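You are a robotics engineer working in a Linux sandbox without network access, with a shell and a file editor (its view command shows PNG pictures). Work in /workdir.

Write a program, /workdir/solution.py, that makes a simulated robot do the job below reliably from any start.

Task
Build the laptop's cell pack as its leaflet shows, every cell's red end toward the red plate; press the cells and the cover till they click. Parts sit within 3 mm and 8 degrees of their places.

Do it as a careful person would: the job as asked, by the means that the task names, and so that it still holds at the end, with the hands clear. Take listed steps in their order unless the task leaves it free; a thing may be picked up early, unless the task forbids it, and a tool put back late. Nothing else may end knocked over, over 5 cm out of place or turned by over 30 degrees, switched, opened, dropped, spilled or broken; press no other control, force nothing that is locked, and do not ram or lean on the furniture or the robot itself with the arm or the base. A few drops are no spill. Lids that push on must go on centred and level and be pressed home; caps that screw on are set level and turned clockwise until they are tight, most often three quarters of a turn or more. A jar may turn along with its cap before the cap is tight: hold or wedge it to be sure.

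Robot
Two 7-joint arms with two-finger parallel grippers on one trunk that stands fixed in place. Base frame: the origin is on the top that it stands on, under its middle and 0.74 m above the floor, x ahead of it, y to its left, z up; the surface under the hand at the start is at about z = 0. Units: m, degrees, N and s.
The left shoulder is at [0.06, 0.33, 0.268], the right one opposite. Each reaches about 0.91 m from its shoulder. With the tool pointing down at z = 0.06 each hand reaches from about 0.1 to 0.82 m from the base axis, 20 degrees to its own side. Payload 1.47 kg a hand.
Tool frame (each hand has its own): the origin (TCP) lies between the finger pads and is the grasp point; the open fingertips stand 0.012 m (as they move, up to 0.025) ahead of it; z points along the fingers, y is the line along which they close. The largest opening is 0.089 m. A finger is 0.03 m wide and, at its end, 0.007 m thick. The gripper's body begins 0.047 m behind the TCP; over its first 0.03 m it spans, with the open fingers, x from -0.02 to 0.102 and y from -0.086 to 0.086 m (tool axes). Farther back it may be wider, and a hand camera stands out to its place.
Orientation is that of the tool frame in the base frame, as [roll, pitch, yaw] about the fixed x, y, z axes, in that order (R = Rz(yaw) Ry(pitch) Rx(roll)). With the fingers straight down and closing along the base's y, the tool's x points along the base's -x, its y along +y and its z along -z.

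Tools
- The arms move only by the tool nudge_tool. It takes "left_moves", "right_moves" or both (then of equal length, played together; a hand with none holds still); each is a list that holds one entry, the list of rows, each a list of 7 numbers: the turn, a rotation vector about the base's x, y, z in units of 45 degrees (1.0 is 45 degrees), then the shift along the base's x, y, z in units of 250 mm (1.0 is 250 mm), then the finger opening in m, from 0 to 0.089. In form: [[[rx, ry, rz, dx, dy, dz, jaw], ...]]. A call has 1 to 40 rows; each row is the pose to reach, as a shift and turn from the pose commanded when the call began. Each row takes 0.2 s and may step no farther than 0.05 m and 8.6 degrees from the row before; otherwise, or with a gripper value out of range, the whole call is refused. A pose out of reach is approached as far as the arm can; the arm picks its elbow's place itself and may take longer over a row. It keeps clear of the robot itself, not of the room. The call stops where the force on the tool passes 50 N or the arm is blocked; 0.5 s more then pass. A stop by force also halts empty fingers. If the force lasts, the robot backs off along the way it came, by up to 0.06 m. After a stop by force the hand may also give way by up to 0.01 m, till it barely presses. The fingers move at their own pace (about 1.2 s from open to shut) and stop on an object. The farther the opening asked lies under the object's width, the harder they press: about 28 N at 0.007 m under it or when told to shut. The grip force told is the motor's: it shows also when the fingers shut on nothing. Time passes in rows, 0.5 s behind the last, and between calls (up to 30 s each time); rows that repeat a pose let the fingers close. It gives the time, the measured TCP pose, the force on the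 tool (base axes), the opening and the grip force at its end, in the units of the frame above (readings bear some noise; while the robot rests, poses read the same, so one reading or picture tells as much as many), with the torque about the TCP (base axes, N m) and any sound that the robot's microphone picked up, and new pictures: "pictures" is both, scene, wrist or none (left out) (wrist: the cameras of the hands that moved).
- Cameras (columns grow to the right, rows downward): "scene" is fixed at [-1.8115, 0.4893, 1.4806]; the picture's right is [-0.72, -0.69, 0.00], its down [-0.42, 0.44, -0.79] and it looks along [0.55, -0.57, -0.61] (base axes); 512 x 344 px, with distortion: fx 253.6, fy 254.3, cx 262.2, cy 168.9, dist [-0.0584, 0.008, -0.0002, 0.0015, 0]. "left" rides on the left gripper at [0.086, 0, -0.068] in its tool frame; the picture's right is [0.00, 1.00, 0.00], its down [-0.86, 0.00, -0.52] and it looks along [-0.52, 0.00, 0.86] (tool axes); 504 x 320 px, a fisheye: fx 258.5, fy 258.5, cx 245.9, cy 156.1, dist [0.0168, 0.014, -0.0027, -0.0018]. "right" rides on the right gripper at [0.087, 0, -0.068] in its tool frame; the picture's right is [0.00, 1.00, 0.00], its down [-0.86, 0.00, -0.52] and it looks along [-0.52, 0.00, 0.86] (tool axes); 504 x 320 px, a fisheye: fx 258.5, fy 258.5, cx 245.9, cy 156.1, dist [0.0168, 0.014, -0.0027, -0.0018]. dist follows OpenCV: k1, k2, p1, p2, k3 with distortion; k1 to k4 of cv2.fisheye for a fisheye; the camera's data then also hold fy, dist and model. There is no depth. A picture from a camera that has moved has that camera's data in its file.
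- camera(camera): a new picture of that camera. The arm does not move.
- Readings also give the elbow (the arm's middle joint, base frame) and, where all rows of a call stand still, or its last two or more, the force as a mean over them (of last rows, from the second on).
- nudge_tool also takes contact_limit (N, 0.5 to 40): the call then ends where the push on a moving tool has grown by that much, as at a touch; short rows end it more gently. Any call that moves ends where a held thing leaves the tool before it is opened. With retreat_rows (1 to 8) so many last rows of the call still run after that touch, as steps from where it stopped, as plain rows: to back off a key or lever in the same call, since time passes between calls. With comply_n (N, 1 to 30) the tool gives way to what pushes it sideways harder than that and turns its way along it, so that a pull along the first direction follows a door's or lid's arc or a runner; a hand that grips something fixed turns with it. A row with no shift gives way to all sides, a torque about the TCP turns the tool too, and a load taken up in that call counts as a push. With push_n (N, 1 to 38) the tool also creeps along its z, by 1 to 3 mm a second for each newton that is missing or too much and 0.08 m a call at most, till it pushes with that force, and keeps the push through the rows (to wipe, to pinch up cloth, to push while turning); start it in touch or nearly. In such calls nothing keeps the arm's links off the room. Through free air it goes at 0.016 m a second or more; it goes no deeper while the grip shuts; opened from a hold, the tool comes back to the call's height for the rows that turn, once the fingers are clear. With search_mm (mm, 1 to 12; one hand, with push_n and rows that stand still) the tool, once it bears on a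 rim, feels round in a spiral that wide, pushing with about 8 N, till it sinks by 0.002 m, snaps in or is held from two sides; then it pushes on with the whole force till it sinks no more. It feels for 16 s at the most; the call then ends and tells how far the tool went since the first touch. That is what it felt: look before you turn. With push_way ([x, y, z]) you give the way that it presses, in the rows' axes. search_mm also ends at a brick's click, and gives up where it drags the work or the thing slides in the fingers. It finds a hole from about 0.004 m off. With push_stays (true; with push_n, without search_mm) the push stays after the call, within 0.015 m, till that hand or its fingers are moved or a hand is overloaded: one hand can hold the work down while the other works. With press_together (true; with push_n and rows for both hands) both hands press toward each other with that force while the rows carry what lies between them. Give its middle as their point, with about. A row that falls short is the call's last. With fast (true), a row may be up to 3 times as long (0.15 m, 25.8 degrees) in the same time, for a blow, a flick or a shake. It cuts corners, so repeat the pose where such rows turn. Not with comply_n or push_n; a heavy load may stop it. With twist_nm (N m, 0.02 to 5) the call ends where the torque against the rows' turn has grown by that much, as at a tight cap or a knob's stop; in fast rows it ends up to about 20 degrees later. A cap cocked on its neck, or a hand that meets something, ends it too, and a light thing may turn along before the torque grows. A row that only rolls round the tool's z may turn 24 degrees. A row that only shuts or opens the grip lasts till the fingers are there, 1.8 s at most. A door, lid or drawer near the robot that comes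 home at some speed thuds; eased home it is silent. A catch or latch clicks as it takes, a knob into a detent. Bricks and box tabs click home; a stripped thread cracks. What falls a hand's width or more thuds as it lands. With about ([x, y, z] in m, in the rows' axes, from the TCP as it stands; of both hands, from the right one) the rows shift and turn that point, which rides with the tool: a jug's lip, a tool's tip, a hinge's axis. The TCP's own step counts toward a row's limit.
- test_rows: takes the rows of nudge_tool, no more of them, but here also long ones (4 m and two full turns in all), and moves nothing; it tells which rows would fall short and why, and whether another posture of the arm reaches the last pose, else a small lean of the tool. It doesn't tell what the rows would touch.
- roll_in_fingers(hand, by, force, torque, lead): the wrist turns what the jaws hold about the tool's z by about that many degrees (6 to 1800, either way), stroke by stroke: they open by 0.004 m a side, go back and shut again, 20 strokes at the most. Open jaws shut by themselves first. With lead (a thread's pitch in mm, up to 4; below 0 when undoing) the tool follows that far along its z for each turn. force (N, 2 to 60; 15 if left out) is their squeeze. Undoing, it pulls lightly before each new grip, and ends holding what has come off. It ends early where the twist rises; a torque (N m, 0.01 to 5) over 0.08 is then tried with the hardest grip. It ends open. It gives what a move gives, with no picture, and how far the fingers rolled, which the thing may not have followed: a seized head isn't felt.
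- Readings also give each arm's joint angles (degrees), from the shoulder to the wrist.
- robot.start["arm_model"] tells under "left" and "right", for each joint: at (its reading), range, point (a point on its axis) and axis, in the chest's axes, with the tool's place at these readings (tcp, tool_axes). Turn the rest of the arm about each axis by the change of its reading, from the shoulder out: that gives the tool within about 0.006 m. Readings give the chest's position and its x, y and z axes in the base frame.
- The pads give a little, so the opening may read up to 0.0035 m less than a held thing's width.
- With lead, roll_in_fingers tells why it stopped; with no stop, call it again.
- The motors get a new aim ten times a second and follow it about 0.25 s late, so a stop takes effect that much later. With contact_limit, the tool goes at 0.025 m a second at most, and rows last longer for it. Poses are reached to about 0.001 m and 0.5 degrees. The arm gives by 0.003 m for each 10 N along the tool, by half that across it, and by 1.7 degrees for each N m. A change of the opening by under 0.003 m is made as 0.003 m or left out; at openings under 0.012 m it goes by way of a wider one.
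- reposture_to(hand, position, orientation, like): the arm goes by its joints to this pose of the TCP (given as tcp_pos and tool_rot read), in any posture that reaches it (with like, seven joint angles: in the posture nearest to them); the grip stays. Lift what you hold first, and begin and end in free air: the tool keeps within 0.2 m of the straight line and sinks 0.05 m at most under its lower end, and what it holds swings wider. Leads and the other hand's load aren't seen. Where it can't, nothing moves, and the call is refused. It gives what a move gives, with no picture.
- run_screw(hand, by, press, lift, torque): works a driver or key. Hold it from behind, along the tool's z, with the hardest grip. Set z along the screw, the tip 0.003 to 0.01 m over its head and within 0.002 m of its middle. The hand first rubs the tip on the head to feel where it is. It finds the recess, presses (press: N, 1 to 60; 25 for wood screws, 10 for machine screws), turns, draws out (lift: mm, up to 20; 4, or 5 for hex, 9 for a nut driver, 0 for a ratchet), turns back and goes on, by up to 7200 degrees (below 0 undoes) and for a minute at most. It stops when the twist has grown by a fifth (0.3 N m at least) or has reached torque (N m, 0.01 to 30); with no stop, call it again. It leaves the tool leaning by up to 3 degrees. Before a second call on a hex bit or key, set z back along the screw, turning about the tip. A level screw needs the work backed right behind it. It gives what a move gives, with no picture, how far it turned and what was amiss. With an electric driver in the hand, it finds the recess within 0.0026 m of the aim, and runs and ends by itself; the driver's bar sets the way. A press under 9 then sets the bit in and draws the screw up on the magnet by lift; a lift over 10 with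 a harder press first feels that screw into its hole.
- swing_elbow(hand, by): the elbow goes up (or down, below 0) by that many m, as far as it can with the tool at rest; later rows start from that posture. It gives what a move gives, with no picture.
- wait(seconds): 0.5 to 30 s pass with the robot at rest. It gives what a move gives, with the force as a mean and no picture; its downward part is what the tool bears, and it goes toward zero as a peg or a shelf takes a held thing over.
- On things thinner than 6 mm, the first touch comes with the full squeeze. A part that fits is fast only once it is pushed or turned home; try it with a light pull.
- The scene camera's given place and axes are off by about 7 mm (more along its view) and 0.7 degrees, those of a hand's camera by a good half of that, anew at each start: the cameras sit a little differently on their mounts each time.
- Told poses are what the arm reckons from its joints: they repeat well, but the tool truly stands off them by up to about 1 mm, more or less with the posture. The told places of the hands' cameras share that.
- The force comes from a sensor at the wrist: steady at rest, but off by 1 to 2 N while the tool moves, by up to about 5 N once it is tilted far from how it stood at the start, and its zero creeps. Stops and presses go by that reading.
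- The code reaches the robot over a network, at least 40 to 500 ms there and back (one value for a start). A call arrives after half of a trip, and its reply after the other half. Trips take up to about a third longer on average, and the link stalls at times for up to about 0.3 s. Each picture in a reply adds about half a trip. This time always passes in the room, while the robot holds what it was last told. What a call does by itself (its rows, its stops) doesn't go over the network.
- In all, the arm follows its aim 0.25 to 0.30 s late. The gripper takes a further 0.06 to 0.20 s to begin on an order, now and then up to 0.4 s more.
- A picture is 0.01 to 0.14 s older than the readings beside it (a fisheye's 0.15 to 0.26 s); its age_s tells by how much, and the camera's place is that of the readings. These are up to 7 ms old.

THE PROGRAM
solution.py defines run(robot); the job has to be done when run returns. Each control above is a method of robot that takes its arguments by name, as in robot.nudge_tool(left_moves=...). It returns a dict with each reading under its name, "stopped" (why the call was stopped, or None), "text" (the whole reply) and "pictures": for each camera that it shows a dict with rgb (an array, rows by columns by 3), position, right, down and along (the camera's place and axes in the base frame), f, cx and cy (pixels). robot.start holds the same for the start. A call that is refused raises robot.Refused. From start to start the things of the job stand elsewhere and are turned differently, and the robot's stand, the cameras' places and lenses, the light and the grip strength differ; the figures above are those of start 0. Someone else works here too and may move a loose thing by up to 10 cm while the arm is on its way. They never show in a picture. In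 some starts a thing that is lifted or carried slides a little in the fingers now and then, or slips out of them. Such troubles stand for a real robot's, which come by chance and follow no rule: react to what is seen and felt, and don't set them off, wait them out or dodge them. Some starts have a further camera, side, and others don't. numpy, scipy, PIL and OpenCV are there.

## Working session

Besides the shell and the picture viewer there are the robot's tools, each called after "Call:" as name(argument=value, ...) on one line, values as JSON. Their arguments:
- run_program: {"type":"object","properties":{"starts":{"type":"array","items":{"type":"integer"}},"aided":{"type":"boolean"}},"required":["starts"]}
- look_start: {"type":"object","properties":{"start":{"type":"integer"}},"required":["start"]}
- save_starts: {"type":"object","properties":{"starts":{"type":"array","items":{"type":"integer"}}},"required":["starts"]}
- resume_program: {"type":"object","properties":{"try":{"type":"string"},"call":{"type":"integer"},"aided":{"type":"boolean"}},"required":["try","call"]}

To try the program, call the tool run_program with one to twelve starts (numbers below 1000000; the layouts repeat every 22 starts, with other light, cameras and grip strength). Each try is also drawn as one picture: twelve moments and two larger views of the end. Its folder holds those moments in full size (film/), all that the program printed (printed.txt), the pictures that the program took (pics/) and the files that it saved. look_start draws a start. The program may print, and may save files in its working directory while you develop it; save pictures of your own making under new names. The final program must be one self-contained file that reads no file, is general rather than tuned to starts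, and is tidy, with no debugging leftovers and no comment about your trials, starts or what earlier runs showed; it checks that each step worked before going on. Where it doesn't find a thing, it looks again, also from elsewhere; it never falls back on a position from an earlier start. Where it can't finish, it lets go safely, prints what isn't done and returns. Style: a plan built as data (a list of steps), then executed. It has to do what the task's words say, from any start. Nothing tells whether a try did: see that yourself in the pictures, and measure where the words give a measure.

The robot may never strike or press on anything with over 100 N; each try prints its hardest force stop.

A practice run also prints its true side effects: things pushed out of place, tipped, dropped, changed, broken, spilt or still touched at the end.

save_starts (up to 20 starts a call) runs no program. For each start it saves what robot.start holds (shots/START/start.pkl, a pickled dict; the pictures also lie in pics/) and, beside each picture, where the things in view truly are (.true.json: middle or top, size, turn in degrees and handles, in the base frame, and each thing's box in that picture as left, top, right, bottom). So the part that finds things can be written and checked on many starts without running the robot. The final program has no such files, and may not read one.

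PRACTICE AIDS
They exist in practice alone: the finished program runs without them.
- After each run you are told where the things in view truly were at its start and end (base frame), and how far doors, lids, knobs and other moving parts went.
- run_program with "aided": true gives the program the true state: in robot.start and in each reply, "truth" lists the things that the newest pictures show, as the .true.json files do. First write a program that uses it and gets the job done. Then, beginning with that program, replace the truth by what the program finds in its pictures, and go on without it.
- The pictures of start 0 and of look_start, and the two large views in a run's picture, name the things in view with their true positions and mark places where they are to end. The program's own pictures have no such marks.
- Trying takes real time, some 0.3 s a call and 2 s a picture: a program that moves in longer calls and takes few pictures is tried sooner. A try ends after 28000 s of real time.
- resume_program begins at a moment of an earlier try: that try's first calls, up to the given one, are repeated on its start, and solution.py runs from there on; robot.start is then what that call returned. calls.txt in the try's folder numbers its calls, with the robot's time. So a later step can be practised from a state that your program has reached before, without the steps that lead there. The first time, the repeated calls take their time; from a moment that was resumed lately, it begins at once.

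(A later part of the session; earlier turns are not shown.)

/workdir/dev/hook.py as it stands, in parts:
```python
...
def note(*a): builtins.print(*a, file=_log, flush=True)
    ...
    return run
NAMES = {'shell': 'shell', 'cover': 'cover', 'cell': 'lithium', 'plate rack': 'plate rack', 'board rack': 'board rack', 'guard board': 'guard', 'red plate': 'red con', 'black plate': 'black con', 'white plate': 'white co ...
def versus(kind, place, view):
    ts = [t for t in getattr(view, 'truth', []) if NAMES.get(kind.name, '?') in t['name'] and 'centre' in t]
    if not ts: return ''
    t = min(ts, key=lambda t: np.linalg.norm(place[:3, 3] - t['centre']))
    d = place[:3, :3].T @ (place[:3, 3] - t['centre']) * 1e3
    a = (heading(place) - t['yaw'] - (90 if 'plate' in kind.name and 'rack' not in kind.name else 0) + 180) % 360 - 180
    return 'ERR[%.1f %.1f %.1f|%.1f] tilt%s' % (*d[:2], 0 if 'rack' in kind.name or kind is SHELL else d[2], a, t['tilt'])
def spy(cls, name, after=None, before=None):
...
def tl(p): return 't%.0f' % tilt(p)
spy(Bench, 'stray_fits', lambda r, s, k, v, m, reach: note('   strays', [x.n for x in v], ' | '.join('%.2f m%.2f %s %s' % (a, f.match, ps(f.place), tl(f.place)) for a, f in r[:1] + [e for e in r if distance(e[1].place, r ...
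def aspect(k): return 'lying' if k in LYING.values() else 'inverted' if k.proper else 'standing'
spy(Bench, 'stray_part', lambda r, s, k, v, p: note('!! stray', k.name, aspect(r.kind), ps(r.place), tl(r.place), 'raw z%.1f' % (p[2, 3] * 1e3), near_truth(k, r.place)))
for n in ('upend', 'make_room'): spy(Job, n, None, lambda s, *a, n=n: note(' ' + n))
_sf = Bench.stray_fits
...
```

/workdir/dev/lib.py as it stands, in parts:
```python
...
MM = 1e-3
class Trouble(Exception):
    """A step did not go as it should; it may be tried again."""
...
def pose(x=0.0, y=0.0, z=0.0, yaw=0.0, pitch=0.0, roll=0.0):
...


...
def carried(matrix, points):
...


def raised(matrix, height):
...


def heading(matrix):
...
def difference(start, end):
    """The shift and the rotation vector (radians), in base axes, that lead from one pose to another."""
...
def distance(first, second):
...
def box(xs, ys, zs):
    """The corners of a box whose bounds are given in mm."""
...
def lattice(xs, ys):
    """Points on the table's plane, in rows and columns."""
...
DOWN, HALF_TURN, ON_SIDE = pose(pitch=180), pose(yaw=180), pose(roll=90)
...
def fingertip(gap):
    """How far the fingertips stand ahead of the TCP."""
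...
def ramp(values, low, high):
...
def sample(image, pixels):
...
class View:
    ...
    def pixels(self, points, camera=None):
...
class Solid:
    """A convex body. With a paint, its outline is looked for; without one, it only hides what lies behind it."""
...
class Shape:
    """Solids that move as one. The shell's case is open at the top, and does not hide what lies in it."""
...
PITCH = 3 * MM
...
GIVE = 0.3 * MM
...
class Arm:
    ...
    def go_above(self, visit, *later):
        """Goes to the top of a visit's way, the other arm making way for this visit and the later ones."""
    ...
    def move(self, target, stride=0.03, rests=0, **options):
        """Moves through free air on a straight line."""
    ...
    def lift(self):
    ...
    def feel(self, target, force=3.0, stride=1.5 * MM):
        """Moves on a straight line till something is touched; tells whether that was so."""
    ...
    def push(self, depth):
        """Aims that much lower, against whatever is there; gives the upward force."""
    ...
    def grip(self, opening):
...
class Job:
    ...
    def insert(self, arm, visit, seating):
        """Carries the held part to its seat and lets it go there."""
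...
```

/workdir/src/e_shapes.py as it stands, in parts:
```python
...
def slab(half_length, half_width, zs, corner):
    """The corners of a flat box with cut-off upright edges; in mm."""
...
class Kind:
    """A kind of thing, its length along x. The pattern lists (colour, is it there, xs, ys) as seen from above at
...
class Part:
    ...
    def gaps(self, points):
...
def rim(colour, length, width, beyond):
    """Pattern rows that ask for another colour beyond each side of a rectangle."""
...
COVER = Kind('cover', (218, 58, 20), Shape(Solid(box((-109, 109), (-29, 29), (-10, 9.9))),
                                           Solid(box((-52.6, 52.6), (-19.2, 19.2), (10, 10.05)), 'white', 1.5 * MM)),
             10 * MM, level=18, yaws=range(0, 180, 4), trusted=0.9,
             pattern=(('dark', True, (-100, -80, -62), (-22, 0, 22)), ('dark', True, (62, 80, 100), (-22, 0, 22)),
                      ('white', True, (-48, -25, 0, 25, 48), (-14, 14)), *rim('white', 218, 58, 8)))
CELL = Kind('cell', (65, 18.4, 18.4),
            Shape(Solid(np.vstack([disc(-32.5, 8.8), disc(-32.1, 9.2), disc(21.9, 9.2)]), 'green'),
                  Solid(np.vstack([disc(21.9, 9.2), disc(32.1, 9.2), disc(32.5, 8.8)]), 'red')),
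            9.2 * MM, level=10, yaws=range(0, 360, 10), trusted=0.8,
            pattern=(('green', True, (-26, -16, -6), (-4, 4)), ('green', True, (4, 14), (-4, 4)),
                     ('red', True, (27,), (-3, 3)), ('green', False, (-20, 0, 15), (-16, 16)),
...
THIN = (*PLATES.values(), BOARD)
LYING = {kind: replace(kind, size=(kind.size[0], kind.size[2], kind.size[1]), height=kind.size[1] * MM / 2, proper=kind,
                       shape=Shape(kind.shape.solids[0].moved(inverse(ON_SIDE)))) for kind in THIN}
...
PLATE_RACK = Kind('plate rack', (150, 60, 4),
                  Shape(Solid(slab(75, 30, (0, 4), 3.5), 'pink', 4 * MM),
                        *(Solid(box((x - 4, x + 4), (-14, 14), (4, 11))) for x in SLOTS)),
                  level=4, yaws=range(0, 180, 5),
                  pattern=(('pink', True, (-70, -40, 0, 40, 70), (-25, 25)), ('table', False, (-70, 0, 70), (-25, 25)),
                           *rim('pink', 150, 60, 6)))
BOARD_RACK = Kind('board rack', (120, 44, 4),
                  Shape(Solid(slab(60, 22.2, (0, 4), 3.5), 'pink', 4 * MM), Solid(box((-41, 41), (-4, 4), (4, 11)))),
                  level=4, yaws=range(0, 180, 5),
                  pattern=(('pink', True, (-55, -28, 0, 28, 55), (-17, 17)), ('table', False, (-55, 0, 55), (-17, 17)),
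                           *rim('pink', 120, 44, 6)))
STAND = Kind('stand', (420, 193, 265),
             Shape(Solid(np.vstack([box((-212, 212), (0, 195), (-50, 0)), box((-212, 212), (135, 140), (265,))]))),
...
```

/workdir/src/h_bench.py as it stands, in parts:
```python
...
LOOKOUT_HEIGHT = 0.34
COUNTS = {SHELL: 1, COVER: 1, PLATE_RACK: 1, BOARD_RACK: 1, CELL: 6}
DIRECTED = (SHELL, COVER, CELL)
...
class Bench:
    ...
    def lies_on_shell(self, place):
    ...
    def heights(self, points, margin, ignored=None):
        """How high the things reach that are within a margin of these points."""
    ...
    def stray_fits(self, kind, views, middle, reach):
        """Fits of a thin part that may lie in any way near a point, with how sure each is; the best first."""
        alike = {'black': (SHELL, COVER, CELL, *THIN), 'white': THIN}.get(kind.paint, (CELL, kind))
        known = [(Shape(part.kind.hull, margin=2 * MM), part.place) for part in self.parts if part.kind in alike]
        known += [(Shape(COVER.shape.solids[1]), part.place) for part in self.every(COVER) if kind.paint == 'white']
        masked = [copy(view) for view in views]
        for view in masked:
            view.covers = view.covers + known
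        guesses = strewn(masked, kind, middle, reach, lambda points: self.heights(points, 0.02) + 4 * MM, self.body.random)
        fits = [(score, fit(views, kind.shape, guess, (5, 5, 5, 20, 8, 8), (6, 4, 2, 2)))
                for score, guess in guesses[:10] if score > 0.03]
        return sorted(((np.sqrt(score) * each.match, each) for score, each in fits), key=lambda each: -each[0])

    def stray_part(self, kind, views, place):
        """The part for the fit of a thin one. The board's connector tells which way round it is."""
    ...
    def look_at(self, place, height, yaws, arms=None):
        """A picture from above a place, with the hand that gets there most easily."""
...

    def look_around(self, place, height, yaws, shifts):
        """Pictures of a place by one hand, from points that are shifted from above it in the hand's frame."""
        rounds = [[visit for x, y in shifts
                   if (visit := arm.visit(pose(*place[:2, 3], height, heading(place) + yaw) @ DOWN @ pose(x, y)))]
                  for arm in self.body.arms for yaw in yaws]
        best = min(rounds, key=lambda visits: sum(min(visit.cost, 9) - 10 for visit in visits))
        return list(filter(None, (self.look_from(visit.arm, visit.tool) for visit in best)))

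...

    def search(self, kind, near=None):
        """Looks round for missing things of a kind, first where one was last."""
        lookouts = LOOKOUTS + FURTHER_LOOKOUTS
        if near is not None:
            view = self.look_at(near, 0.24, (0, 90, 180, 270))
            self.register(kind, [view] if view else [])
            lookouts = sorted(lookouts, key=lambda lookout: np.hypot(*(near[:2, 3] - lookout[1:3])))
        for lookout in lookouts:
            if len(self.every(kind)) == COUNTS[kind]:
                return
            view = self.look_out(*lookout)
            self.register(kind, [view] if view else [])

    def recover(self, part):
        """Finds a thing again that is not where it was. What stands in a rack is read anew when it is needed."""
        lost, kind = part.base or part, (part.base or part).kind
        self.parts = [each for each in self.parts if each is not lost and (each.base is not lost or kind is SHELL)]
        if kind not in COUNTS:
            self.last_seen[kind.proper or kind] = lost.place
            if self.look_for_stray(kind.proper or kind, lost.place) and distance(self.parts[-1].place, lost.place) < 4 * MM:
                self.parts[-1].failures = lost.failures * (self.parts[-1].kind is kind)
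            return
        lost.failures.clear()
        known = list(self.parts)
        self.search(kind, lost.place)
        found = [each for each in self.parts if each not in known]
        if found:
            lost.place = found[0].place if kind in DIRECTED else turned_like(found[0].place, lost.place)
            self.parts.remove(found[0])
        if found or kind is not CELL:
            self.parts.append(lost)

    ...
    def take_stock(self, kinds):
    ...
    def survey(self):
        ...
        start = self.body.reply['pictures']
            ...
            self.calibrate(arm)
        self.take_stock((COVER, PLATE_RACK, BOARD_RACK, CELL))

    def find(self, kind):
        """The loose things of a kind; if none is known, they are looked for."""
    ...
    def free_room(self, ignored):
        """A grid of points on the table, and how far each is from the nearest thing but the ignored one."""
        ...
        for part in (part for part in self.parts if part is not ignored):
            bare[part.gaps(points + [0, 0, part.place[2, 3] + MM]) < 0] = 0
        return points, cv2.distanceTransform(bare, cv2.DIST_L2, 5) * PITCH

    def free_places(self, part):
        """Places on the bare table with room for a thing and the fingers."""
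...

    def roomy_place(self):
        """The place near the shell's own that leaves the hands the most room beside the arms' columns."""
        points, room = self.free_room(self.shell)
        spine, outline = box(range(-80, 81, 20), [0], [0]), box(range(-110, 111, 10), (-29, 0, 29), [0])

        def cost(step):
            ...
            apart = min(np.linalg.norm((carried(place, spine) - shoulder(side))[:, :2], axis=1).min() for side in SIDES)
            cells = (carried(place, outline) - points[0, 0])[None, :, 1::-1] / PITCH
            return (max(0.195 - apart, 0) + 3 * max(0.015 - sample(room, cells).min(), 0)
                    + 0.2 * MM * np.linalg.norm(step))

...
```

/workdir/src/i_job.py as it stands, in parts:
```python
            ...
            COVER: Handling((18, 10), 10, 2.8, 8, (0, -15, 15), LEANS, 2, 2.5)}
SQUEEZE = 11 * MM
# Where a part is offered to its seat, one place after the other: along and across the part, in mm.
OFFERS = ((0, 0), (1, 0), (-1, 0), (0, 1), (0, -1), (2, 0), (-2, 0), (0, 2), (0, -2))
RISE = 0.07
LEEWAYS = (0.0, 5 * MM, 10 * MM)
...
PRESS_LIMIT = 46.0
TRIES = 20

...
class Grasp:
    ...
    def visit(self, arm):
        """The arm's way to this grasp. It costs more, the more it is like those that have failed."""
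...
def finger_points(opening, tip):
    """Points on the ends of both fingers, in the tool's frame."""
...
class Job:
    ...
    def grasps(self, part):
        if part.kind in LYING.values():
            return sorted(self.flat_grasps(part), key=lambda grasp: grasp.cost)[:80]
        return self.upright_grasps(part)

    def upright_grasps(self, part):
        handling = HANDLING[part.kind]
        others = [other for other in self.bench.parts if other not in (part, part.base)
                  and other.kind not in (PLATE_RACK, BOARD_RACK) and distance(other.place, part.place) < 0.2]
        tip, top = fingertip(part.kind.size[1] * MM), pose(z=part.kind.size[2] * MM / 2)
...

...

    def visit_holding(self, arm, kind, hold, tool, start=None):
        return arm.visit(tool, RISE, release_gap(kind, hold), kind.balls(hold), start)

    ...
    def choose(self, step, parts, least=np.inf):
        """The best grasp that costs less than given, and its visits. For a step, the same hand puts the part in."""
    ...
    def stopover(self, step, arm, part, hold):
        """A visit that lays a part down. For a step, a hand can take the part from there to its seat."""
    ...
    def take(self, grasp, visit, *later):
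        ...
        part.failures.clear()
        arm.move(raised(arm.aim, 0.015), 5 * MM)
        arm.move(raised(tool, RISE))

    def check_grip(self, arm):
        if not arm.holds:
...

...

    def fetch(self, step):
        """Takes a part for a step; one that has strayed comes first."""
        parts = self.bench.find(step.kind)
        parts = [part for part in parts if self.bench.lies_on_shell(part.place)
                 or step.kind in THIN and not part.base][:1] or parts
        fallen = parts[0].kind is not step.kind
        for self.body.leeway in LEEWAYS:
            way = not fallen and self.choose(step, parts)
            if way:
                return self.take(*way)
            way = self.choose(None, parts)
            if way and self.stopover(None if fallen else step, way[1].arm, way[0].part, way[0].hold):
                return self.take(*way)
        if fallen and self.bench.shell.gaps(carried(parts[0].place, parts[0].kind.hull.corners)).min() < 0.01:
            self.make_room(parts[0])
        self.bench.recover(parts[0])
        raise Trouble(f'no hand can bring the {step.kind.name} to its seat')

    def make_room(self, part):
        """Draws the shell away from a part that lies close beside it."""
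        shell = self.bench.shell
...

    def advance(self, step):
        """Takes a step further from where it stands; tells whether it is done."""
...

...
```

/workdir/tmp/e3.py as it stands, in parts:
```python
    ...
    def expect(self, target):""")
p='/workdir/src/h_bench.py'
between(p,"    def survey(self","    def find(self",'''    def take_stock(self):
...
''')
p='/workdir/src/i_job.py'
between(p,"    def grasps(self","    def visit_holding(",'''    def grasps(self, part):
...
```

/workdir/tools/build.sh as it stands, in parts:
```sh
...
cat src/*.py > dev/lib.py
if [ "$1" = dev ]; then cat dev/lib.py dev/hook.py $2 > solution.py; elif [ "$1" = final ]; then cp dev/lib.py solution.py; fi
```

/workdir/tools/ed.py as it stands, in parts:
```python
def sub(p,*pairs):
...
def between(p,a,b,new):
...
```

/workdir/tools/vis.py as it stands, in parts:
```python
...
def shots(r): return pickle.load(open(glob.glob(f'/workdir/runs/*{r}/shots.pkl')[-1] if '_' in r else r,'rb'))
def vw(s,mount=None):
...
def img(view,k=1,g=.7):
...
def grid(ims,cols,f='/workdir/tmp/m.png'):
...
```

View /workdir/tmp/m.png

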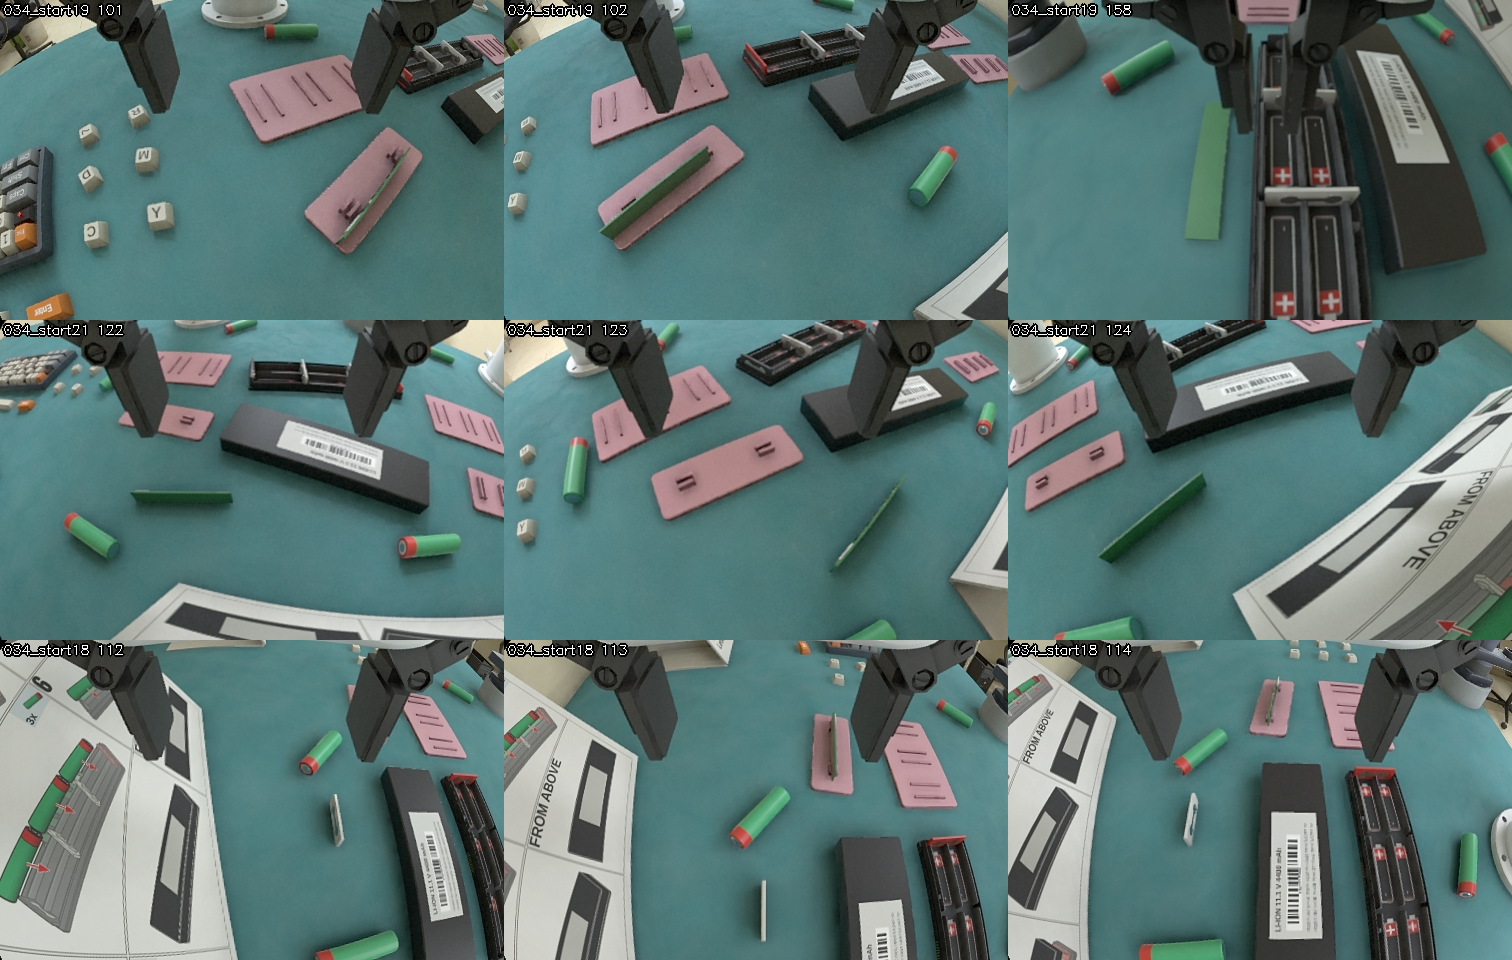

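```bash
cd /workdir && cat tools/ed.py && cp -r src tmp/src_v2 && python - <<'EOF'
import sys; sys.path.insert(0,'tools')
from vis import *
# overhead of a cell rest and the board rack
S=shots('034_start20'); out=[]
for k,place,h in ((31,pose(.258,.15,0,-90),.008),(29,pose(.258,.15,0,-90),.005)):
    v=vw(S[k]); g=lattice(np.arange(-.05,.05,.00025),np.arange(-.08,.08,.00025))[...,[1,0,2]]+[0,0,h]
    im=sample(img(v),v.pixels(carried(place,g))); 
    for x in range(0,640,40): im[::8,x]=255
    for y in range(0,400,40): im[y,::8]=255
    out.append(im)
S=shots('034_start21'); v=vw(S[123]); t=[t for t in S[123]['truth'] if 'board rack' in t['name']][0]; place=pose(*t['centre'][:2],0,t['yaw'])
im=sample(img(v),v.pixels(carried(place,g+[0,0,.006])))
for x in range(0,640,40): im[::8,x]=255
for y in range(0,400,40): im[y,::8]=255
grid(out+[im],2)
EOF
```

```text
def sub(p,*pairs):
    s=open(p).read()
    for a,b in zip(pairs[::2],pairs[1::2]):
        assert s.count(a)==1,(p,a,s.count(a)); s=s.replace(a,b)
    open(p,'w').write(s)
def between(p,a,b,new):
    s=open(p).read(); i=s.index(a); j=s.index(b,i) if b else len(s); open(p,'w').write(s[:i]+new+s[j:])
```

View /workdir/tmp/m.png

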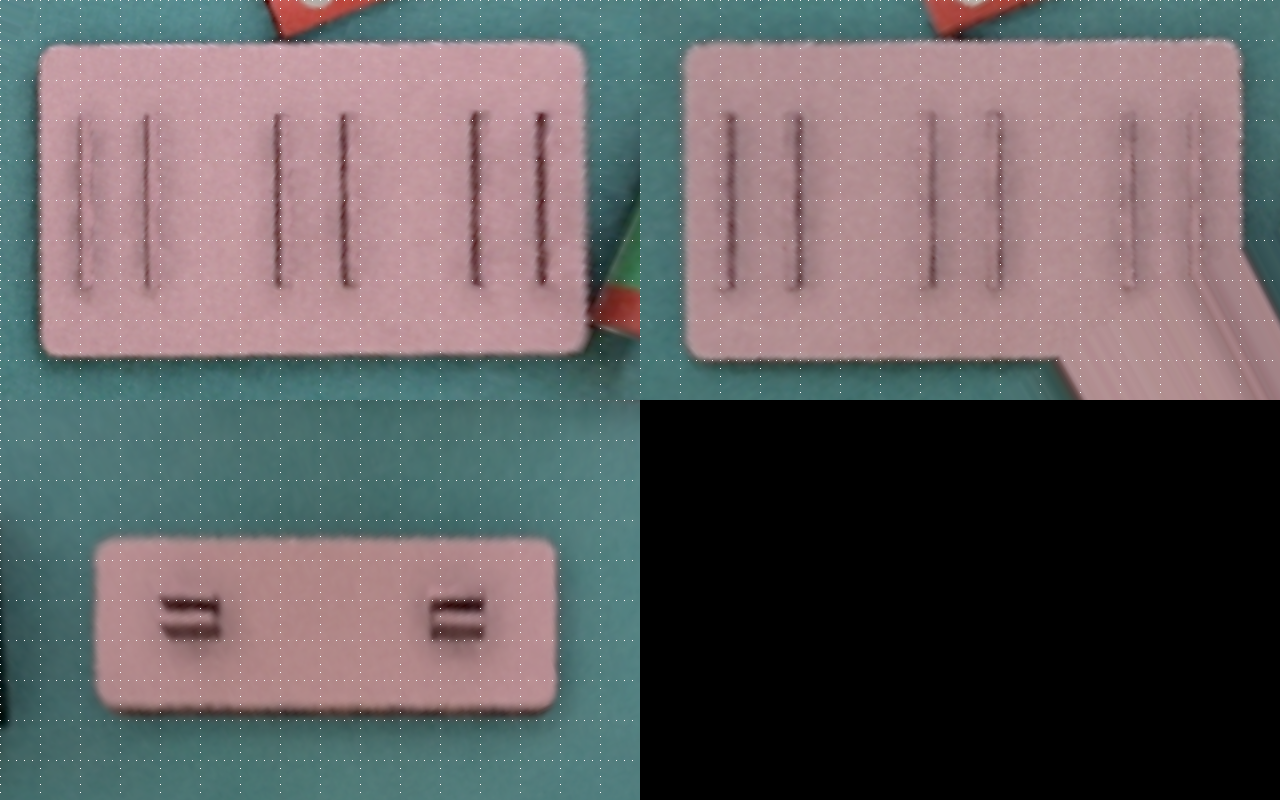

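```bash
cd /workdir && python - <<'EOF'
import sys; sys.path.insert(0,'tools')
from ed import *
sub('src/e_shapes.py',
"""                  Shape(Solid(slab(60, 22.2, (0, 4), 3.5), 'pink', 4 * MM), Solid(box((-41, 41), (-4, 4), (4, 11)))),
""","""                  Shape(Solid(slab(60, 22.2, (0, 4), 3.5), 'pink', 4 * MM),
                        *(Solid(box((x - 7, x + 7), (-4, 4), (4, 11))) for x in (-34, 34))),
""",
"""STAND = Kind(""","""CELL_REST = Kind('cell rest', (140, 80, 4),
                 Shape(Solid(slab(70, 40, (0, 4), 3.5), 'pink', 4 * MM),
                       *(Solid(box((x - 10, x + 10), (-22, 22), (4, 7))) for x in (-50, 0, 50))),
                 level=4, yaws=range(0, 180, 5),
                 pattern=(('pink', True, (-65, -25, 25, 65), (-35, 35)), ('table', False, (-65, 0, 65), (-35, 35)),
                          *rim('pink', 140, 80, 6)))
STAND = Kind(""")
sub('src/h_bench.py',
"BOARD_RACK: 1, CELL: 6}","BOARD_RACK: 1, CELL_REST: 2, CELL: 6}",
"self.take_stock((COVER, PLATE_RACK, BOARD_RACK, CELL))","self.take_stock((COVER, PLATE_RACK, BOARD_RACK, CELL_REST, CELL))",
"""        masked = [copy(view) for view in views]
""","""        known += [(Shape(STAND.hull, margin=0.015), place) for place in self.body.room.stands]
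        masked = [copy(view) for view in views]
""",
"""            bare[part.gaps(points + [0, 0, part.place[2, 3] + MM]) < 0] = 0
""","""            bare[part.gaps(points + [0, 0, part.place[2, 3] + MM]) < 0] = 0
        for place in self.last_seen.values():
            bare[np.linalg.norm(points - place[:3, 3], axis=-1) < 0.03] = 0
""",
"""            if self.look_for_stray(kind.proper or kind, lost.place) and distance(self.parts[-1].place, lost.place) < 4 * MM:
                self.parts[-1].failures = lost.failures * (self.parts[-1].kind is kind)
            return
""","""            found = self.look_for_stray(kind.proper or kind, lost.place)
            if found and found.kind is kind and distance(found.place, lost.place) < 0.01:
                found.failures = lost.failures
            return
""",
"""            self.last_seen[kind.proper or kind] = lost.place
""","""            self.last_seen[kind.proper or kind] = lost.place
""")
between('src/h_bench.py','    def look_around(','    def search(','''    def look_across(self, place, height, yaws=(90, 270)):
        """Pictures of a place from several sides."""
        return list(filter(None, (self.look_at(place, height, (yaw, yaw + 30, yaw - 30)) for yaw in yaws)))

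    def look_for_stray(self, kind, place):
        """Looks for a thin part round a place, then closely at both its faces; gives the part if it is found."""
        views, tried = self.look_across(place, 0.14, (90, 0, 270)), []
        for sure, guess in self.stray_fits(kind, views, place[:3, 3], 0.12):
            if sure < 0.12 or len(tried) > 2 or any(distance(guess.place, other) < 0.025 for other in tried):
                continue
            tried.append(guess.place)
            close = self.look_across(guess.place, 0.085)
            for sure, found in self.stray_fits(kind, views + close, guess.place[:3, 3], 0.025)[:1]:
                if sure > 0.17 and found.match > 0.45:
                    for other in self.parts:
                        if close and other.kind in COUNTS and other.gaps(found.place[:3, 3]) < 0.05:
                            self.track(other, close, [(kind.shape, found.place)])
                    self.parts.append(self.stray_part(kind, views + close, found.place))
                    self.last_seen.pop(kind, None)
                    return self.parts[-1]
        return None

    def search_for_stray(self, kind, near):
        spots = [pose(x, y) for x in (0.13, 0.3, 0.47) for y in np.arange(-0.55, 0.8, 0.18)]
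        spots = [near @ pose(yaw=45)] + sorted(spots, key=lambda spot: distance(spot, near))[:10]
        return any(self.look_for_stray(kind, spot) for spot in spots)

''')
sub('src/h_bench.py',
"""        alike = {'black'""","""        if not views:
            return []
        alike = {'black'""",
"""    def free_places(self, part):""","""    def room_about(self, part):
        \"\"\"A function that tells for any points how far they are from the things other than this one.\"\"\"
        points, room = self.free_room(part)
        return lambda spots: sample(room, (spots - points[0, 0])[None, :, 1::-1] / PITCH)[0]

    def free_places(self, part):""",
"""        points, room = self.free_room(self.shell)
        spine""","""        room = self.room_about(self.shell)
        spine""",
"""            cells = (carried(place, outline) - points[0, 0])[None, :, 1::-1] / PITCH
            return (max(0.195 - apart, 0) + 3 * max(0.015 - sample(room, cells).min(), 0)
""","""            return (max(0.195 - apart, 0) + 3 * max(0.015 - room(carried(place, outline)).min(), 0)
""")
sub('src/i_job.py',
"and other.kind not in (PLATE_RACK, BOARD_RACK) and","and other.kind.paint != 'pink' and",
"TRIES = 20","TRIES = 30",
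"SQUEEZE = 11 * MM\n","SQUEEZE = 11 * MM\nPINCH_PUSH = 18.0   # N; keeps the fingertips from riding up on a flat part\n",
"""        if part.kind in LYING.values():
            arm.feel(raised(tool, -2 * MM), 2.0)
        else:
            arm.feel(tool, 4.0, 3 * MM)
        if arm.tool[2, 3] > tool[2, 3] + 2.5 * MM:
            raise Trouble(f'the fingers do not get down beside the {part.kind.name}')
""","""        flat = part.kind in LYING.values()
        touched = arm.feel(raised(tool, -2 * MM), 2.0) if flat else arm.feel(tool, 4.0, 3 * MM)
        if arm.tool[2, 3] > tool[2, 3] + 2.5 * MM:
            raise Trouble(f'the fingers do not get down beside the {part.kind.name}')
        if flat and touched:
            arm.push(PINCH_PUSH * GIVE)
""",
"""        arm.move(raised(arm.aim, 0.015), 5 * MM)
        arm.move(raised(tool, RISE))
""","""        arm.move(raised(arm.tool, 0.015), 5 * MM)
        arm.move(raised(tool, RISE))
""",
"""    def check_grip(self, arm):""",'''    def shove(self, part):
        """Pushes a fallen part with the shut fingers to where they have more room beside it."""
        best, least = None, np.inf
        for (cost, tool, shift), arm in product(sorted(self.shoves(part), key=lambda way: way[0]), self.body.arms):
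            visits = [arm.visit(each, RISE, 0.0) for each in (tool, pose(*shift) @ tool)] if cost < least else [None]
            if all(visits) and cost + visits[0].cost < least:
                best, least = (visits, shift), cost + visits[0].cost
        if not best:
            return
        (first, last), shift = best
        first.arm.go_above(first, last)
        first.arm.grip(0.0)
        first.arm.move(raised(first.tool, 0.02))
        if first.arm.feel(raised(first.tool, -2 * MM), 2.0):
            first.arm.push(4 * GIVE)
        start = first.arm.tool
        first.arm.feel(pose(*shift) @ first.arm.aim, 9.0, 3 * MM)
        part.place = pose(*difference(start, first.arm.tool)[0]) @ part.place
        first.arm.lift()

    def check_grip(self, arm):''',
"""    def visit_holding(self""",'''    def shoves(self, part):
        """Ways to push a part along or across itself: the cost, the tool's pose at the start, and the shift."""
        room, fingers = self.bench.room_about(part), finger_points(0, fingertip(0.0))
        body = carried(part.place, box(*(np.linspace(-0.45, 0.45, 5) * each for each in part.kind.size)))
        frame = pose(*part.place[:2, 3], fingertip(0.0), heading(part.place))
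        for angle, flip, length in product(range(0, 360, 90), (0, 180), (0.025, 0.05, 0.075)):
            way, tool = (frame @ pose(yaw=angle))[:3, 0], frame @ pose(yaw=flip) @ DOWN
            tool[:3, 3] += way * ((body @ way).min() - (carried(tool, fingers) @ way).max() - 5 * MM)
            track = np.linspace(0, length, 16)[:, None, None] * way
            swept = carried(tool, fingers) + track
            floor = (self.bench.heights(swept, MM, part) - swept[..., 2]).max(1)
            blocked = self.bench.heights(body + track, 0.0, part) > body[:, 2] + MM
            if floor.max() < body[:, 2].max() - MM:
                cost = 40 * blocked.mean() + 8 * ramp(room(body + length * way), 0.02, 0).mean() + 20 * length
                yield cost, raised(tool, floor.max() + 3 * MM * (floor[0] < floor.max())), length * way

    def visit_holding(self''')
between('src/i_job.py','    def fetch(','    def advance(','''    def fetch(self, step):
        """Takes a part for a step. One that has strayed comes first, and is shoved on if it cannot be taken."""
        parts = self.bench.find(step.kind)
        strays = [part for part in parts if self.bench.lies_on_shell(part.place) or step.kind in THIN and not part.base]
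        parts = strays[:1] or parts
        fallen, movable = parts[0].kind is not step.kind, strays and step.kind in THIN
        for self.body.leeway in LEEWAYS if not movable or len(parts[0].failures) % 4 < 3 else ():
            way = not fallen and self.choose(step, parts)
            if way:
                return self.take(*way)
            way = self.choose(None, parts)
            if way and self.stopover(None if fallen else step, way[1].arm, way[0].part, way[0].hold):
                return self.take(*way)
        if movable:
            parts[0].failures.clear()
            self.shove(parts[0])
        self.bench.recover(parts[0])
        raise Trouble(f'the {step.kind.name} could not be taken where it was')

''')
sub('src/i_job.py',"len(parts[0].failures) % 4 < 3","len(parts[0].failures) < 3")
sub('dev/hook.py',"('upend', 'make_room')","('upend', 'shove')",
"NAMES = {'shell'","NAMES = {'cell rest': 'cell rest', 'shell'",
"0 if 'rack' in kind.name or","0 if kind.paint == 'pink' or",
"spy(Bench, 'stray_fits', lambda r, s, k, v, m, reach: note(","spy(Bench, 'stray_fits', lambda r, s, k, v, m, reach: note(")
EOF
grep -n "def go_after" -A14 src/i_job.py; tools/build.sh dev dev/exp12.py && python -c "import solution"; rm -f log.txt
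```

```text
586:    def go_after(self, step, lost):
587-        """Looks for a part that has slipped out. If it may have fallen into its seat, that is left to be felt."""
588-        if lost.kind not in COUNTS:
589-            known = list(self.bench.parts)
590-            self.bench.recover(lost)
591-            lost = next((part for part in self.bench.parts if part not in known), lost)
592-        within = 0.012 if lost.kind in COUNTS or lost not in self.bench.parts else 3 * MM
593-        self.offered = next(((lost, seating) for seating in step.seatings if lost.kind is step.kind
594-                             and in_line(lost.place, self.bench.shell.place @ seating, within)), None)
595-        if not self.offered and lost.kind in COUNTS:
596-            self.bench.recover(lost)
597-
598-    def carry_out(self, step):
599-        """Tries a step again and again; tells whether it is done."""
600-        troubled, self.offered, self.body.clicks, self.body.leeway = False, None, 0, 0.0
```

Call:
run_program(starts=[18,19,20,21], aided=true)

```text
start 18: the program ran to its end; ended at 2380 s after 1127 calls; force stops 1, the hardest at 50 N; side effects: none; picture: runs/037_start18/film.png
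truly, at the start (base frame, m): lower battery shell middle [0.262, 0.33, 0.006], turned -90.0 degrees; black contact plate middle [0.404, 0.523, 0.014], turned -71.0 degrees; white contact plate middle [0.378, 0.599, 0.014], turned -71.0 degrees; white contact plate middle [0.417, 0.485, 0.014], turned -71.0 degrees; red contact plate middle [0.391, 0.561, 0.014], turned -71.0 degrees; green guard board middle [0.365, 0.103, 0.014], turned -99.0 degrees; green lithium cell middle [0.316, 0.718, 0.009], turned -26.0 degrees; green lithium cell middle [0.174, 0.589, 0.009], turned 50.0 degrees; green lithium cell middle [0.438, 0.395, 0.009], turned 10.0 degrees; green lithium cell middle [0.446, 0.193, 0.009], turned 51.0 degrees; green lithium cell middle [0.173, 0.331, 0.009], turned 66.0 degrees; green lithium cell middle [0.131, 0.005, 0.009], turned -39.0 degrees; battery cover middle [0.352, 0.328, 0.01], turned -91.0 degrees; pink plate rack middle [0.398, 0.542, 0.006], turned -71.0 degrees; battery leaflet middle [0.641, 0.34, 0.133], turned -78.0 degrees; pink cell rest middle [0.258, 0.55, 0.004], turned -90.0 degrees
truly, at the end (base frame, m): lower battery shell middle [0.26, 0.326, 0.006], turned -90.0 degrees; black contact plate middle [0.258, 0.43, 0.011], turned -90.0 degrees; white contact plate middle [0.259, 0.292, 0.011], turned -90.0 degrees; white contact plate middle [0.258, 0.361, 0.011], turned -90.0 degrees; red contact plate middle [0.26, 0.223, 0.011], turned -90.0 degrees; green guard board middle [0.314, 0.351, 0.001], turned -91.0 degrees; green lithium cell middle [0.316, 0.718, 0.009], turned -26.0 degrees; green lithium cell middle [0.174, 0.589, 0.009], turned 50.0 degrees; green lithium cell middle [0.438, 0.395, 0.009],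 turned 10.0 degrees; green lithium cell middle [0.446, 0.193, 0.009], turned 51.0 degrees; green lithium cell middle [0.173, 0.331, 0.009], turned 66.0 degrees; green lithium cell middle [0.131, 0.005, 0.009], turned -39.0 degrees; battery cover middle [0.353, 0.327, 0.01], turned -91.0 degrees; pink cell rest middle [0.258, 0.11, 0.004], turned -90.0 degrees; pink board rack middle [0.365, 0.103, 0.006], turned -99.0 degrees; letter m keycap middle [0.274, -0.052, 0.006], turned -105.0 degrees
red plate: the red plate has slipped out
red plate: the right hand was stopped in row 2 (right hand): the held thing left the tool; the commanded pose is now the measured one
black plate: the black plate has slipped out
first white plate: the white plate has slipped out
first white plate: the left hand falls short
first white plate: the white plate is not where it was
first white plate: the left hand falls short
second white plate: the white plate is not where it was
second white plate: the white plate has slipped out
second white plate: the white plate is not where it was
guard board: the guard board has slipped out
guard board: the guard board could not be taken where it was
guard board: the guard board could not be taken where it was
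guard board: the guard board could not be taken where it was
guard board: the guard board could not be taken where it was
guard board: the guard board could not be taken where it was
guard board: the guard board could not be taken where it was
guard board: the guard board could not be taken where it was
guard board: the guard board could not be taken where it was
guard board: the guard board could not be taken where it was
guard board: the guard board could not be taken where it was
guard board: the guard board could not be taken where it was
guard board: the guard board could not be taken where it was
guard board: the guard board could not be taken where it was
guard board: the guard board could not be taken where it was
guard board: the guard board could not be taken where it was
guard board: the guard board could not be taken where it was
guard board: the guard board could not be taken where it was
guard board: the guard board could not be taken where it was
guard board: the guard board could not be taken where it was
guard board: the guard board could not be taken where it was
guard board: the guard board could not be taken where it was
guard board: the guard board could not be taken where it was
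guard board: the guard board could not be taken where it was
guard board: the guard board could not be taken where it was
guard board: the guard board could not be taken where it was
guard board: the guard board could not be taken where it was
guard board: the guard board could not be taken where it was
guard board: the guard board could not be taken where it was
guard board: the guard board could not be taken where it was
Not done: guard board

start 19: the program ran to its end; ended at 954 s after 507 calls; force stops 0; side effects: none; picture: runs/037_start19/film.png
truly, at the start (base frame, m): lower battery shell middle [0.266, -0.129, 0.006], turned -88.0 degrees; black contact plate middle [0.362, 0.105, 0.014], turned -94.0 degrees; white contact plate middle [0.368, 0.185, 0.014], turned -94.0 degrees; white contact plate middle [0.359, 0.065, 0.014], turned -94.0 degrees; red contact plate middle [0.365, 0.145, 0.014], turned -94.0 degrees; green guard board middle [0.364, -0.345, 0.014], turned -71.0 degrees; green lithium cell middle [0.08, 0.19, 0.009], turned -40.0 degrees; green lithium cell middle [0.12, 0.091, 0.009], turned 103.0 degrees; green lithium cell middle [0.458, 0.062, 0.009], turned -68.0 degrees; green lithium cell middle [0.449, -0.145, 0.009], turned 105.0 degrees; green lithium cell middle [0.15, -0.048, 0.009], turned -135.0 degrees; green lithium cell middle [0.16, -0.308, 0.009], turned -106.0 degrees; battery cover middle [0.351, -0.093, 0.01], turned -88.0 degrees; pink plate rack middle [0.363, 0.125, 0.006], turned -94.0 degrees; pink board rack middle [0.364, -0.345, 0.006], turned -71.0 degrees; pink cell rest middle [0.258, 0.1, 0.004], turned -90.0 degrees
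truly, at the end (base frame, m): lower battery shell middle [0.263, -0.136, 0.006], turned -88.0 degrees; black contact plate middle [0.259, -0.027, 0.009], turned -88.0 degrees; white contact plate middle [0.369, 0.185, 0.014], turned -94.0 degrees; white contact plate middle [0.359, 0.065, 0.014], turned -94.0 degrees; red contact plate middle [0.265, -0.24, 0.011], turned -88.0 degrees; green guard board middle [0.364, -0.345, 0.014], turned -71.0 degrees; green lithium cell middle [0.08, 0.19, 0.009], turned -40.0 degrees; green lithium cell middle [0.12, 0.091, 0.009], turned 103.0 degrees; green lithium cell middle [0.458, 0.062, 0.009], turned -68.0 degrees; green lithium cell middle [0.449, -0.145, 0.009], turned 105.0 degrees; green lithium cell middle [0.15, -0.048, 0.009], turned -135.0 degrees; green lithium cell middle [0.16, -0.308, 0.009], turned -106.0 degrees; battery cover middle [0.351, -0.093, 0.01], turned -88.0 degrees; pink plate rack middle [0.363, 0.125, 0.006], turned -94.0 degrees; pink cell rest middle [0.258, 0.1, 0.004], turned -90.0 degrees; battery leaflet middle [0.635, -0.022, 0.133], turned -94.0 degrees
red plate: the red plate has slipped out
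black plate: the black plate has slipped out
black plate: the black plate is not where it was
black plate: the fingers do not get down beside the black plate
black plate: the fingers do not get down beside the black plate
black plate: the black plate does not go in
black plate: the black plate does not lie in its seat
black plate: the black plate is not between the fingers
black plate: the black plate is not between the fingers
black plate: the black plate is not where it was
black plate: the black plate is not where it was
black plate: the black plate is not where it was
black plate: the black plate is not where it was
black plate: the black plate is not where it was
black plate: the black plate is not where it was
black plate: the black plate is not where it was
black plate: the black plate is not where it was
black plate: the black plate is not where it was
black plate: the black plate is not where it was
black plate: the black plate is not where it was
black plate: the black plate is not where it was
black plate: the black plate is not where it was
black plate: the black plate is not where it was
black plate: the black plate is not where it was
black plate: the black plate is not where it was
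black plate: the black plate is not where it was
black plate: the black plate is not where it was
black plate: the black plate is not where it was
black plate: the black plate is not where it was
black plate: the black plate is not where it was
black plate: the black plate is not where it was
Not done: black plate, first white plate, second white plate, guard board

start 20: the program ran to its end; ended at 1293 s after 652 calls; force stops 0; side effects: none; picture: runs/037_start20/film.png
truly, at the start (base frame, m): lower battery shell middle [0.212, -0.088, 0.006], turned -108.0 degrees; black contact plate middle [0.432, 0.139, 0.014], turned -88.0 degrees; white contact plate middle [0.429, 0.219, 0.014], turned -88.0 degrees; white contact plate middle [0.433, 0.099, 0.014], turned -88.0 degrees; red contact plate middle [0.431, 0.179, 0.014], turned -88.0 degrees; green guard board middle [0.356, -0.285, 0.014], turned -90.0 degrees; green lithium cell middle [0.524, 0.262, 0.009], turned 139.0 degrees; green lithium cell middle [0.444, -0.042, 0.009], turned 68.0 degrees; green lithium cell middle [0.263, 0.059, 0.009], turned 23.0 degrees; green lithium cell middle [0.072, -0.206, 0.009], turned 13.0 degrees; green lithium cell middle [0.457, -0.228, 0.009], turned -31.0 degrees; green lithium cell middle [0.461, -0.135, 0.009], turned -58.0 degrees; battery cover middle [0.359, -0.055, 0.01], turned -81.0 degrees; battery leaflet middle [0.636, -0.11, 0.133], turned -94.0 degrees; pink board rack middle [0.356, -0.285, 0.006], turned -90.0 degrees; pink plate rack middle [0.431, 0.159, 0.006], turned -88.0 degrees
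truly, at the end (base frame, m): lower battery shell middle [0.212, -0.087, 0.006], turned -108.0 degrees; black contact plate middle [0.242, 0.012, 0.011], turned -108.0 degrees; white contact plate middle [0.22, -0.054, 0.011], turned 72.0 degrees; white contact plate middle [0.2, -0.12, 0.011], turned -108.0 degrees; red contact plate middle [0.178, -0.185, 0.011], turned 72.0 degrees; green guard board middle [0.234, -0.094, 0.012], turned -108.0 degrees; green lithium cell middle [0.524, 0.262, 0.009], turned 139.0 degrees; green lithium cell middle [0.444, -0.042, 0.009], turned 68.0 degrees; green lithium cell middle [0.262, 0.061, 0.009], turned 23.0 degrees; green lithium cell middle [0.072, -0.206, 0.009], turned 13.0 degrees; green lithium cell middle [0.457, -0.228, 0.009], turned -31.0 degrees; green lithium cell middle [0.461, -0.135, 0.009], turned -58.0 degrees; battery cover middle [0.36, -0.055, 0.01], turned -81.0 degrees; pink plate rack middle [0.431, 0.159, 0.006], turned -88.0 degrees; pink cell rest middle [0.256, 0.155, 0.004], turned -89.0 degrees
red plate: the red plate has slipped out
red plate: the left hand was stopped in row 4 (left hand): the held thing left the tool; the commanded pose is now the measured one
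black plate: the black plate has slipped out
black plate: the black plate could not be taken where it was
black plate: the left arm was stopped on its way: stopped (left hand): the held thing left the tool; the commanded pose is now the measured one
first white plate: the white plate has slipped out
first white plate: the left arm was stopped on its way: stopped (left hand): the held thing left the tool; the commanded pose is now the measured one
second white plate: the white plate has slipped out
second white plate: the white plate is not where it was
guard board: the guard board has slipped out
guard board: the right arm was stopped on its way: stopped (right hand): the held thing left the tool; the commanded pose is now the measured one
guard board: the right hand was stopped in row 2 (right hand): the held thing left the tool; the commanded pose is now the measured one
The pack is built.

start 21: the program ran to its end; ended at 2513 s after 1196 calls; force stops 1, the hardest at 70 N; side effects: none; picture: runs/037_start21/film.png
truly, at the start (base frame, m): lower battery shell middle [0.243, -0.075, 0.006], turned 103.0 degrees; black contact plate middle [0.38, 0.173, 0.014], turned -91.0 degrees; white contact plate middle [0.382, 0.253, 0.014], turned -91.0 degrees; white contact plate middle [0.38, 0.133, 0.014], turned -91.0 degrees; red contact plate middle [0.381, 0.213, 0.014], turned -91.0 degrees; green guard board middle [0.367, -0.261, 0.014], turned -94.0 degrees; green lithium cell middle [0.223, 0.313, 0.009], turned 10.0 degrees; green lithium cell middle [0.057, 0.155, 0.009], turned -95.0 degrees; green lithium cell middle [0.463, 0.041, 0.009], turned -78.0 degrees; green lithium cell middle [0.116, -0.236, 0.009], turned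 -38.0 degrees; green lithium cell middle [0.525, -0.269, 0.009], turned -100.0 degrees; green lithium cell middle [0.294, -0.384, 0.009], turned 167.0 degrees; battery cover middle [0.384, -0.067, 0.01], turned -98.0 degrees; pink plate rack middle [0.381, 0.193, 0.006], turned -91.0 degrees; battery leaflet middle [0.626, 0.043, 0.133], turned -88.0 degrees; pink board rack middle [0.367, -0.261, 0.006], turned -94.0 degrees
truly, at the end (base frame, m): lower battery shell middle [0.243, -0.077, 0.006], turned 103.0 degrees; black contact plate middle [0.267, -0.177, 0.011], turned 103.0 degrees; white contact plate middle [0.252, -0.11, 0.011], turned 102.0 degrees; white contact plate middle [0.238, -0.042, 0.011], turned 102.0 degrees; red contact plate middle [0.222, 0.025, 0.011], turned -78.0 degrees; green guard board middle [0.22, -0.081, 0.012], turned 103.0 degrees; green lithium cell middle [0.223, 0.313, 0.009], turned 10.0 degrees; green lithium cell middle [0.057, 0.155, 0.009], turned -95.0 degrees; green lithium cell middle [0.463, 0.041, 0.009], turned -78.0 degrees; green lithium cell middle [0.116, -0.236, 0.009], turned -38.0 degrees; green lithium cell middle [0.54, -0.271, 0.009], turned -99.0 degrees; green lithium cell middle [0.291, -0.396, 0.009], turned 166.0 degrees; battery cover middle [0.384, -0.067, 0.01], turned -98.0 degrees; pink board rack middle [0.365, -0.261, 0.006], turned -94.0 degrees; pink plate rack middle [0.381, 0.193, 0.006], turned -91.0 degrees; pink cell rest middle [0.258, -0.29, 0.004], turned -90.0 degrees
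red plate: the red plate has slipped out
black plate: the black plate has slipped out
black plate: the black plate does not go in
black plate: the black plate does not go in
black plate: the black plate is not where it was
first white plate: the white plate has slipped out
first white plate: the left arm was stopped on its way: stopped (left hand): the held thing left the tool; the commanded pose is now the measured one
first white plate: the white plate is not where it was
second white plate: the left arm was stopped on its way: stopped (left hand): the held thing left the tool; the commanded pose is now the measured one
second white plate: the fingers do not get down beside the white plate
second white plate: the fingers do not get down beside the white plate
second white plate: the fingers do not get down beside the white plate
second white plate: the white plate could not be taken where it was
second white plate: the fingers do not get down beside the white plate
second white plate: the fingers do not get down beside the white plate
second white plate: the fingers do not get down beside the white plate
second white plate: the white plate could not be taken where it was
second white plate: the fingers do not get down beside the white plate
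second white plate: the fingers do not get down beside the white plate
second white plate: the fingers do not get down beside the white plate
second white plate: the white plate could not be taken where it was
second white plate: the fingers do not get down beside the white plate
second white plate: the fingers do not get down beside the white plate
second white plate: the fingers do not get down beside the white plate
second white plate: the white plate could not be taken where it was
guard board: the guard board has slipped out
guard board: the guard board could not be taken where it was
guard board: the right arm was stopped on its way: stopped (right hand): the held thing left the tool; the commanded pose is now the measured one
guard board: the right arm was stopped on its way: stopped (right hand): the held thing left the tool; the commanded pose is now the measured one
guard board: the guard board has slipped out
guard board: the guard board has slipped out
The pack is built.
```

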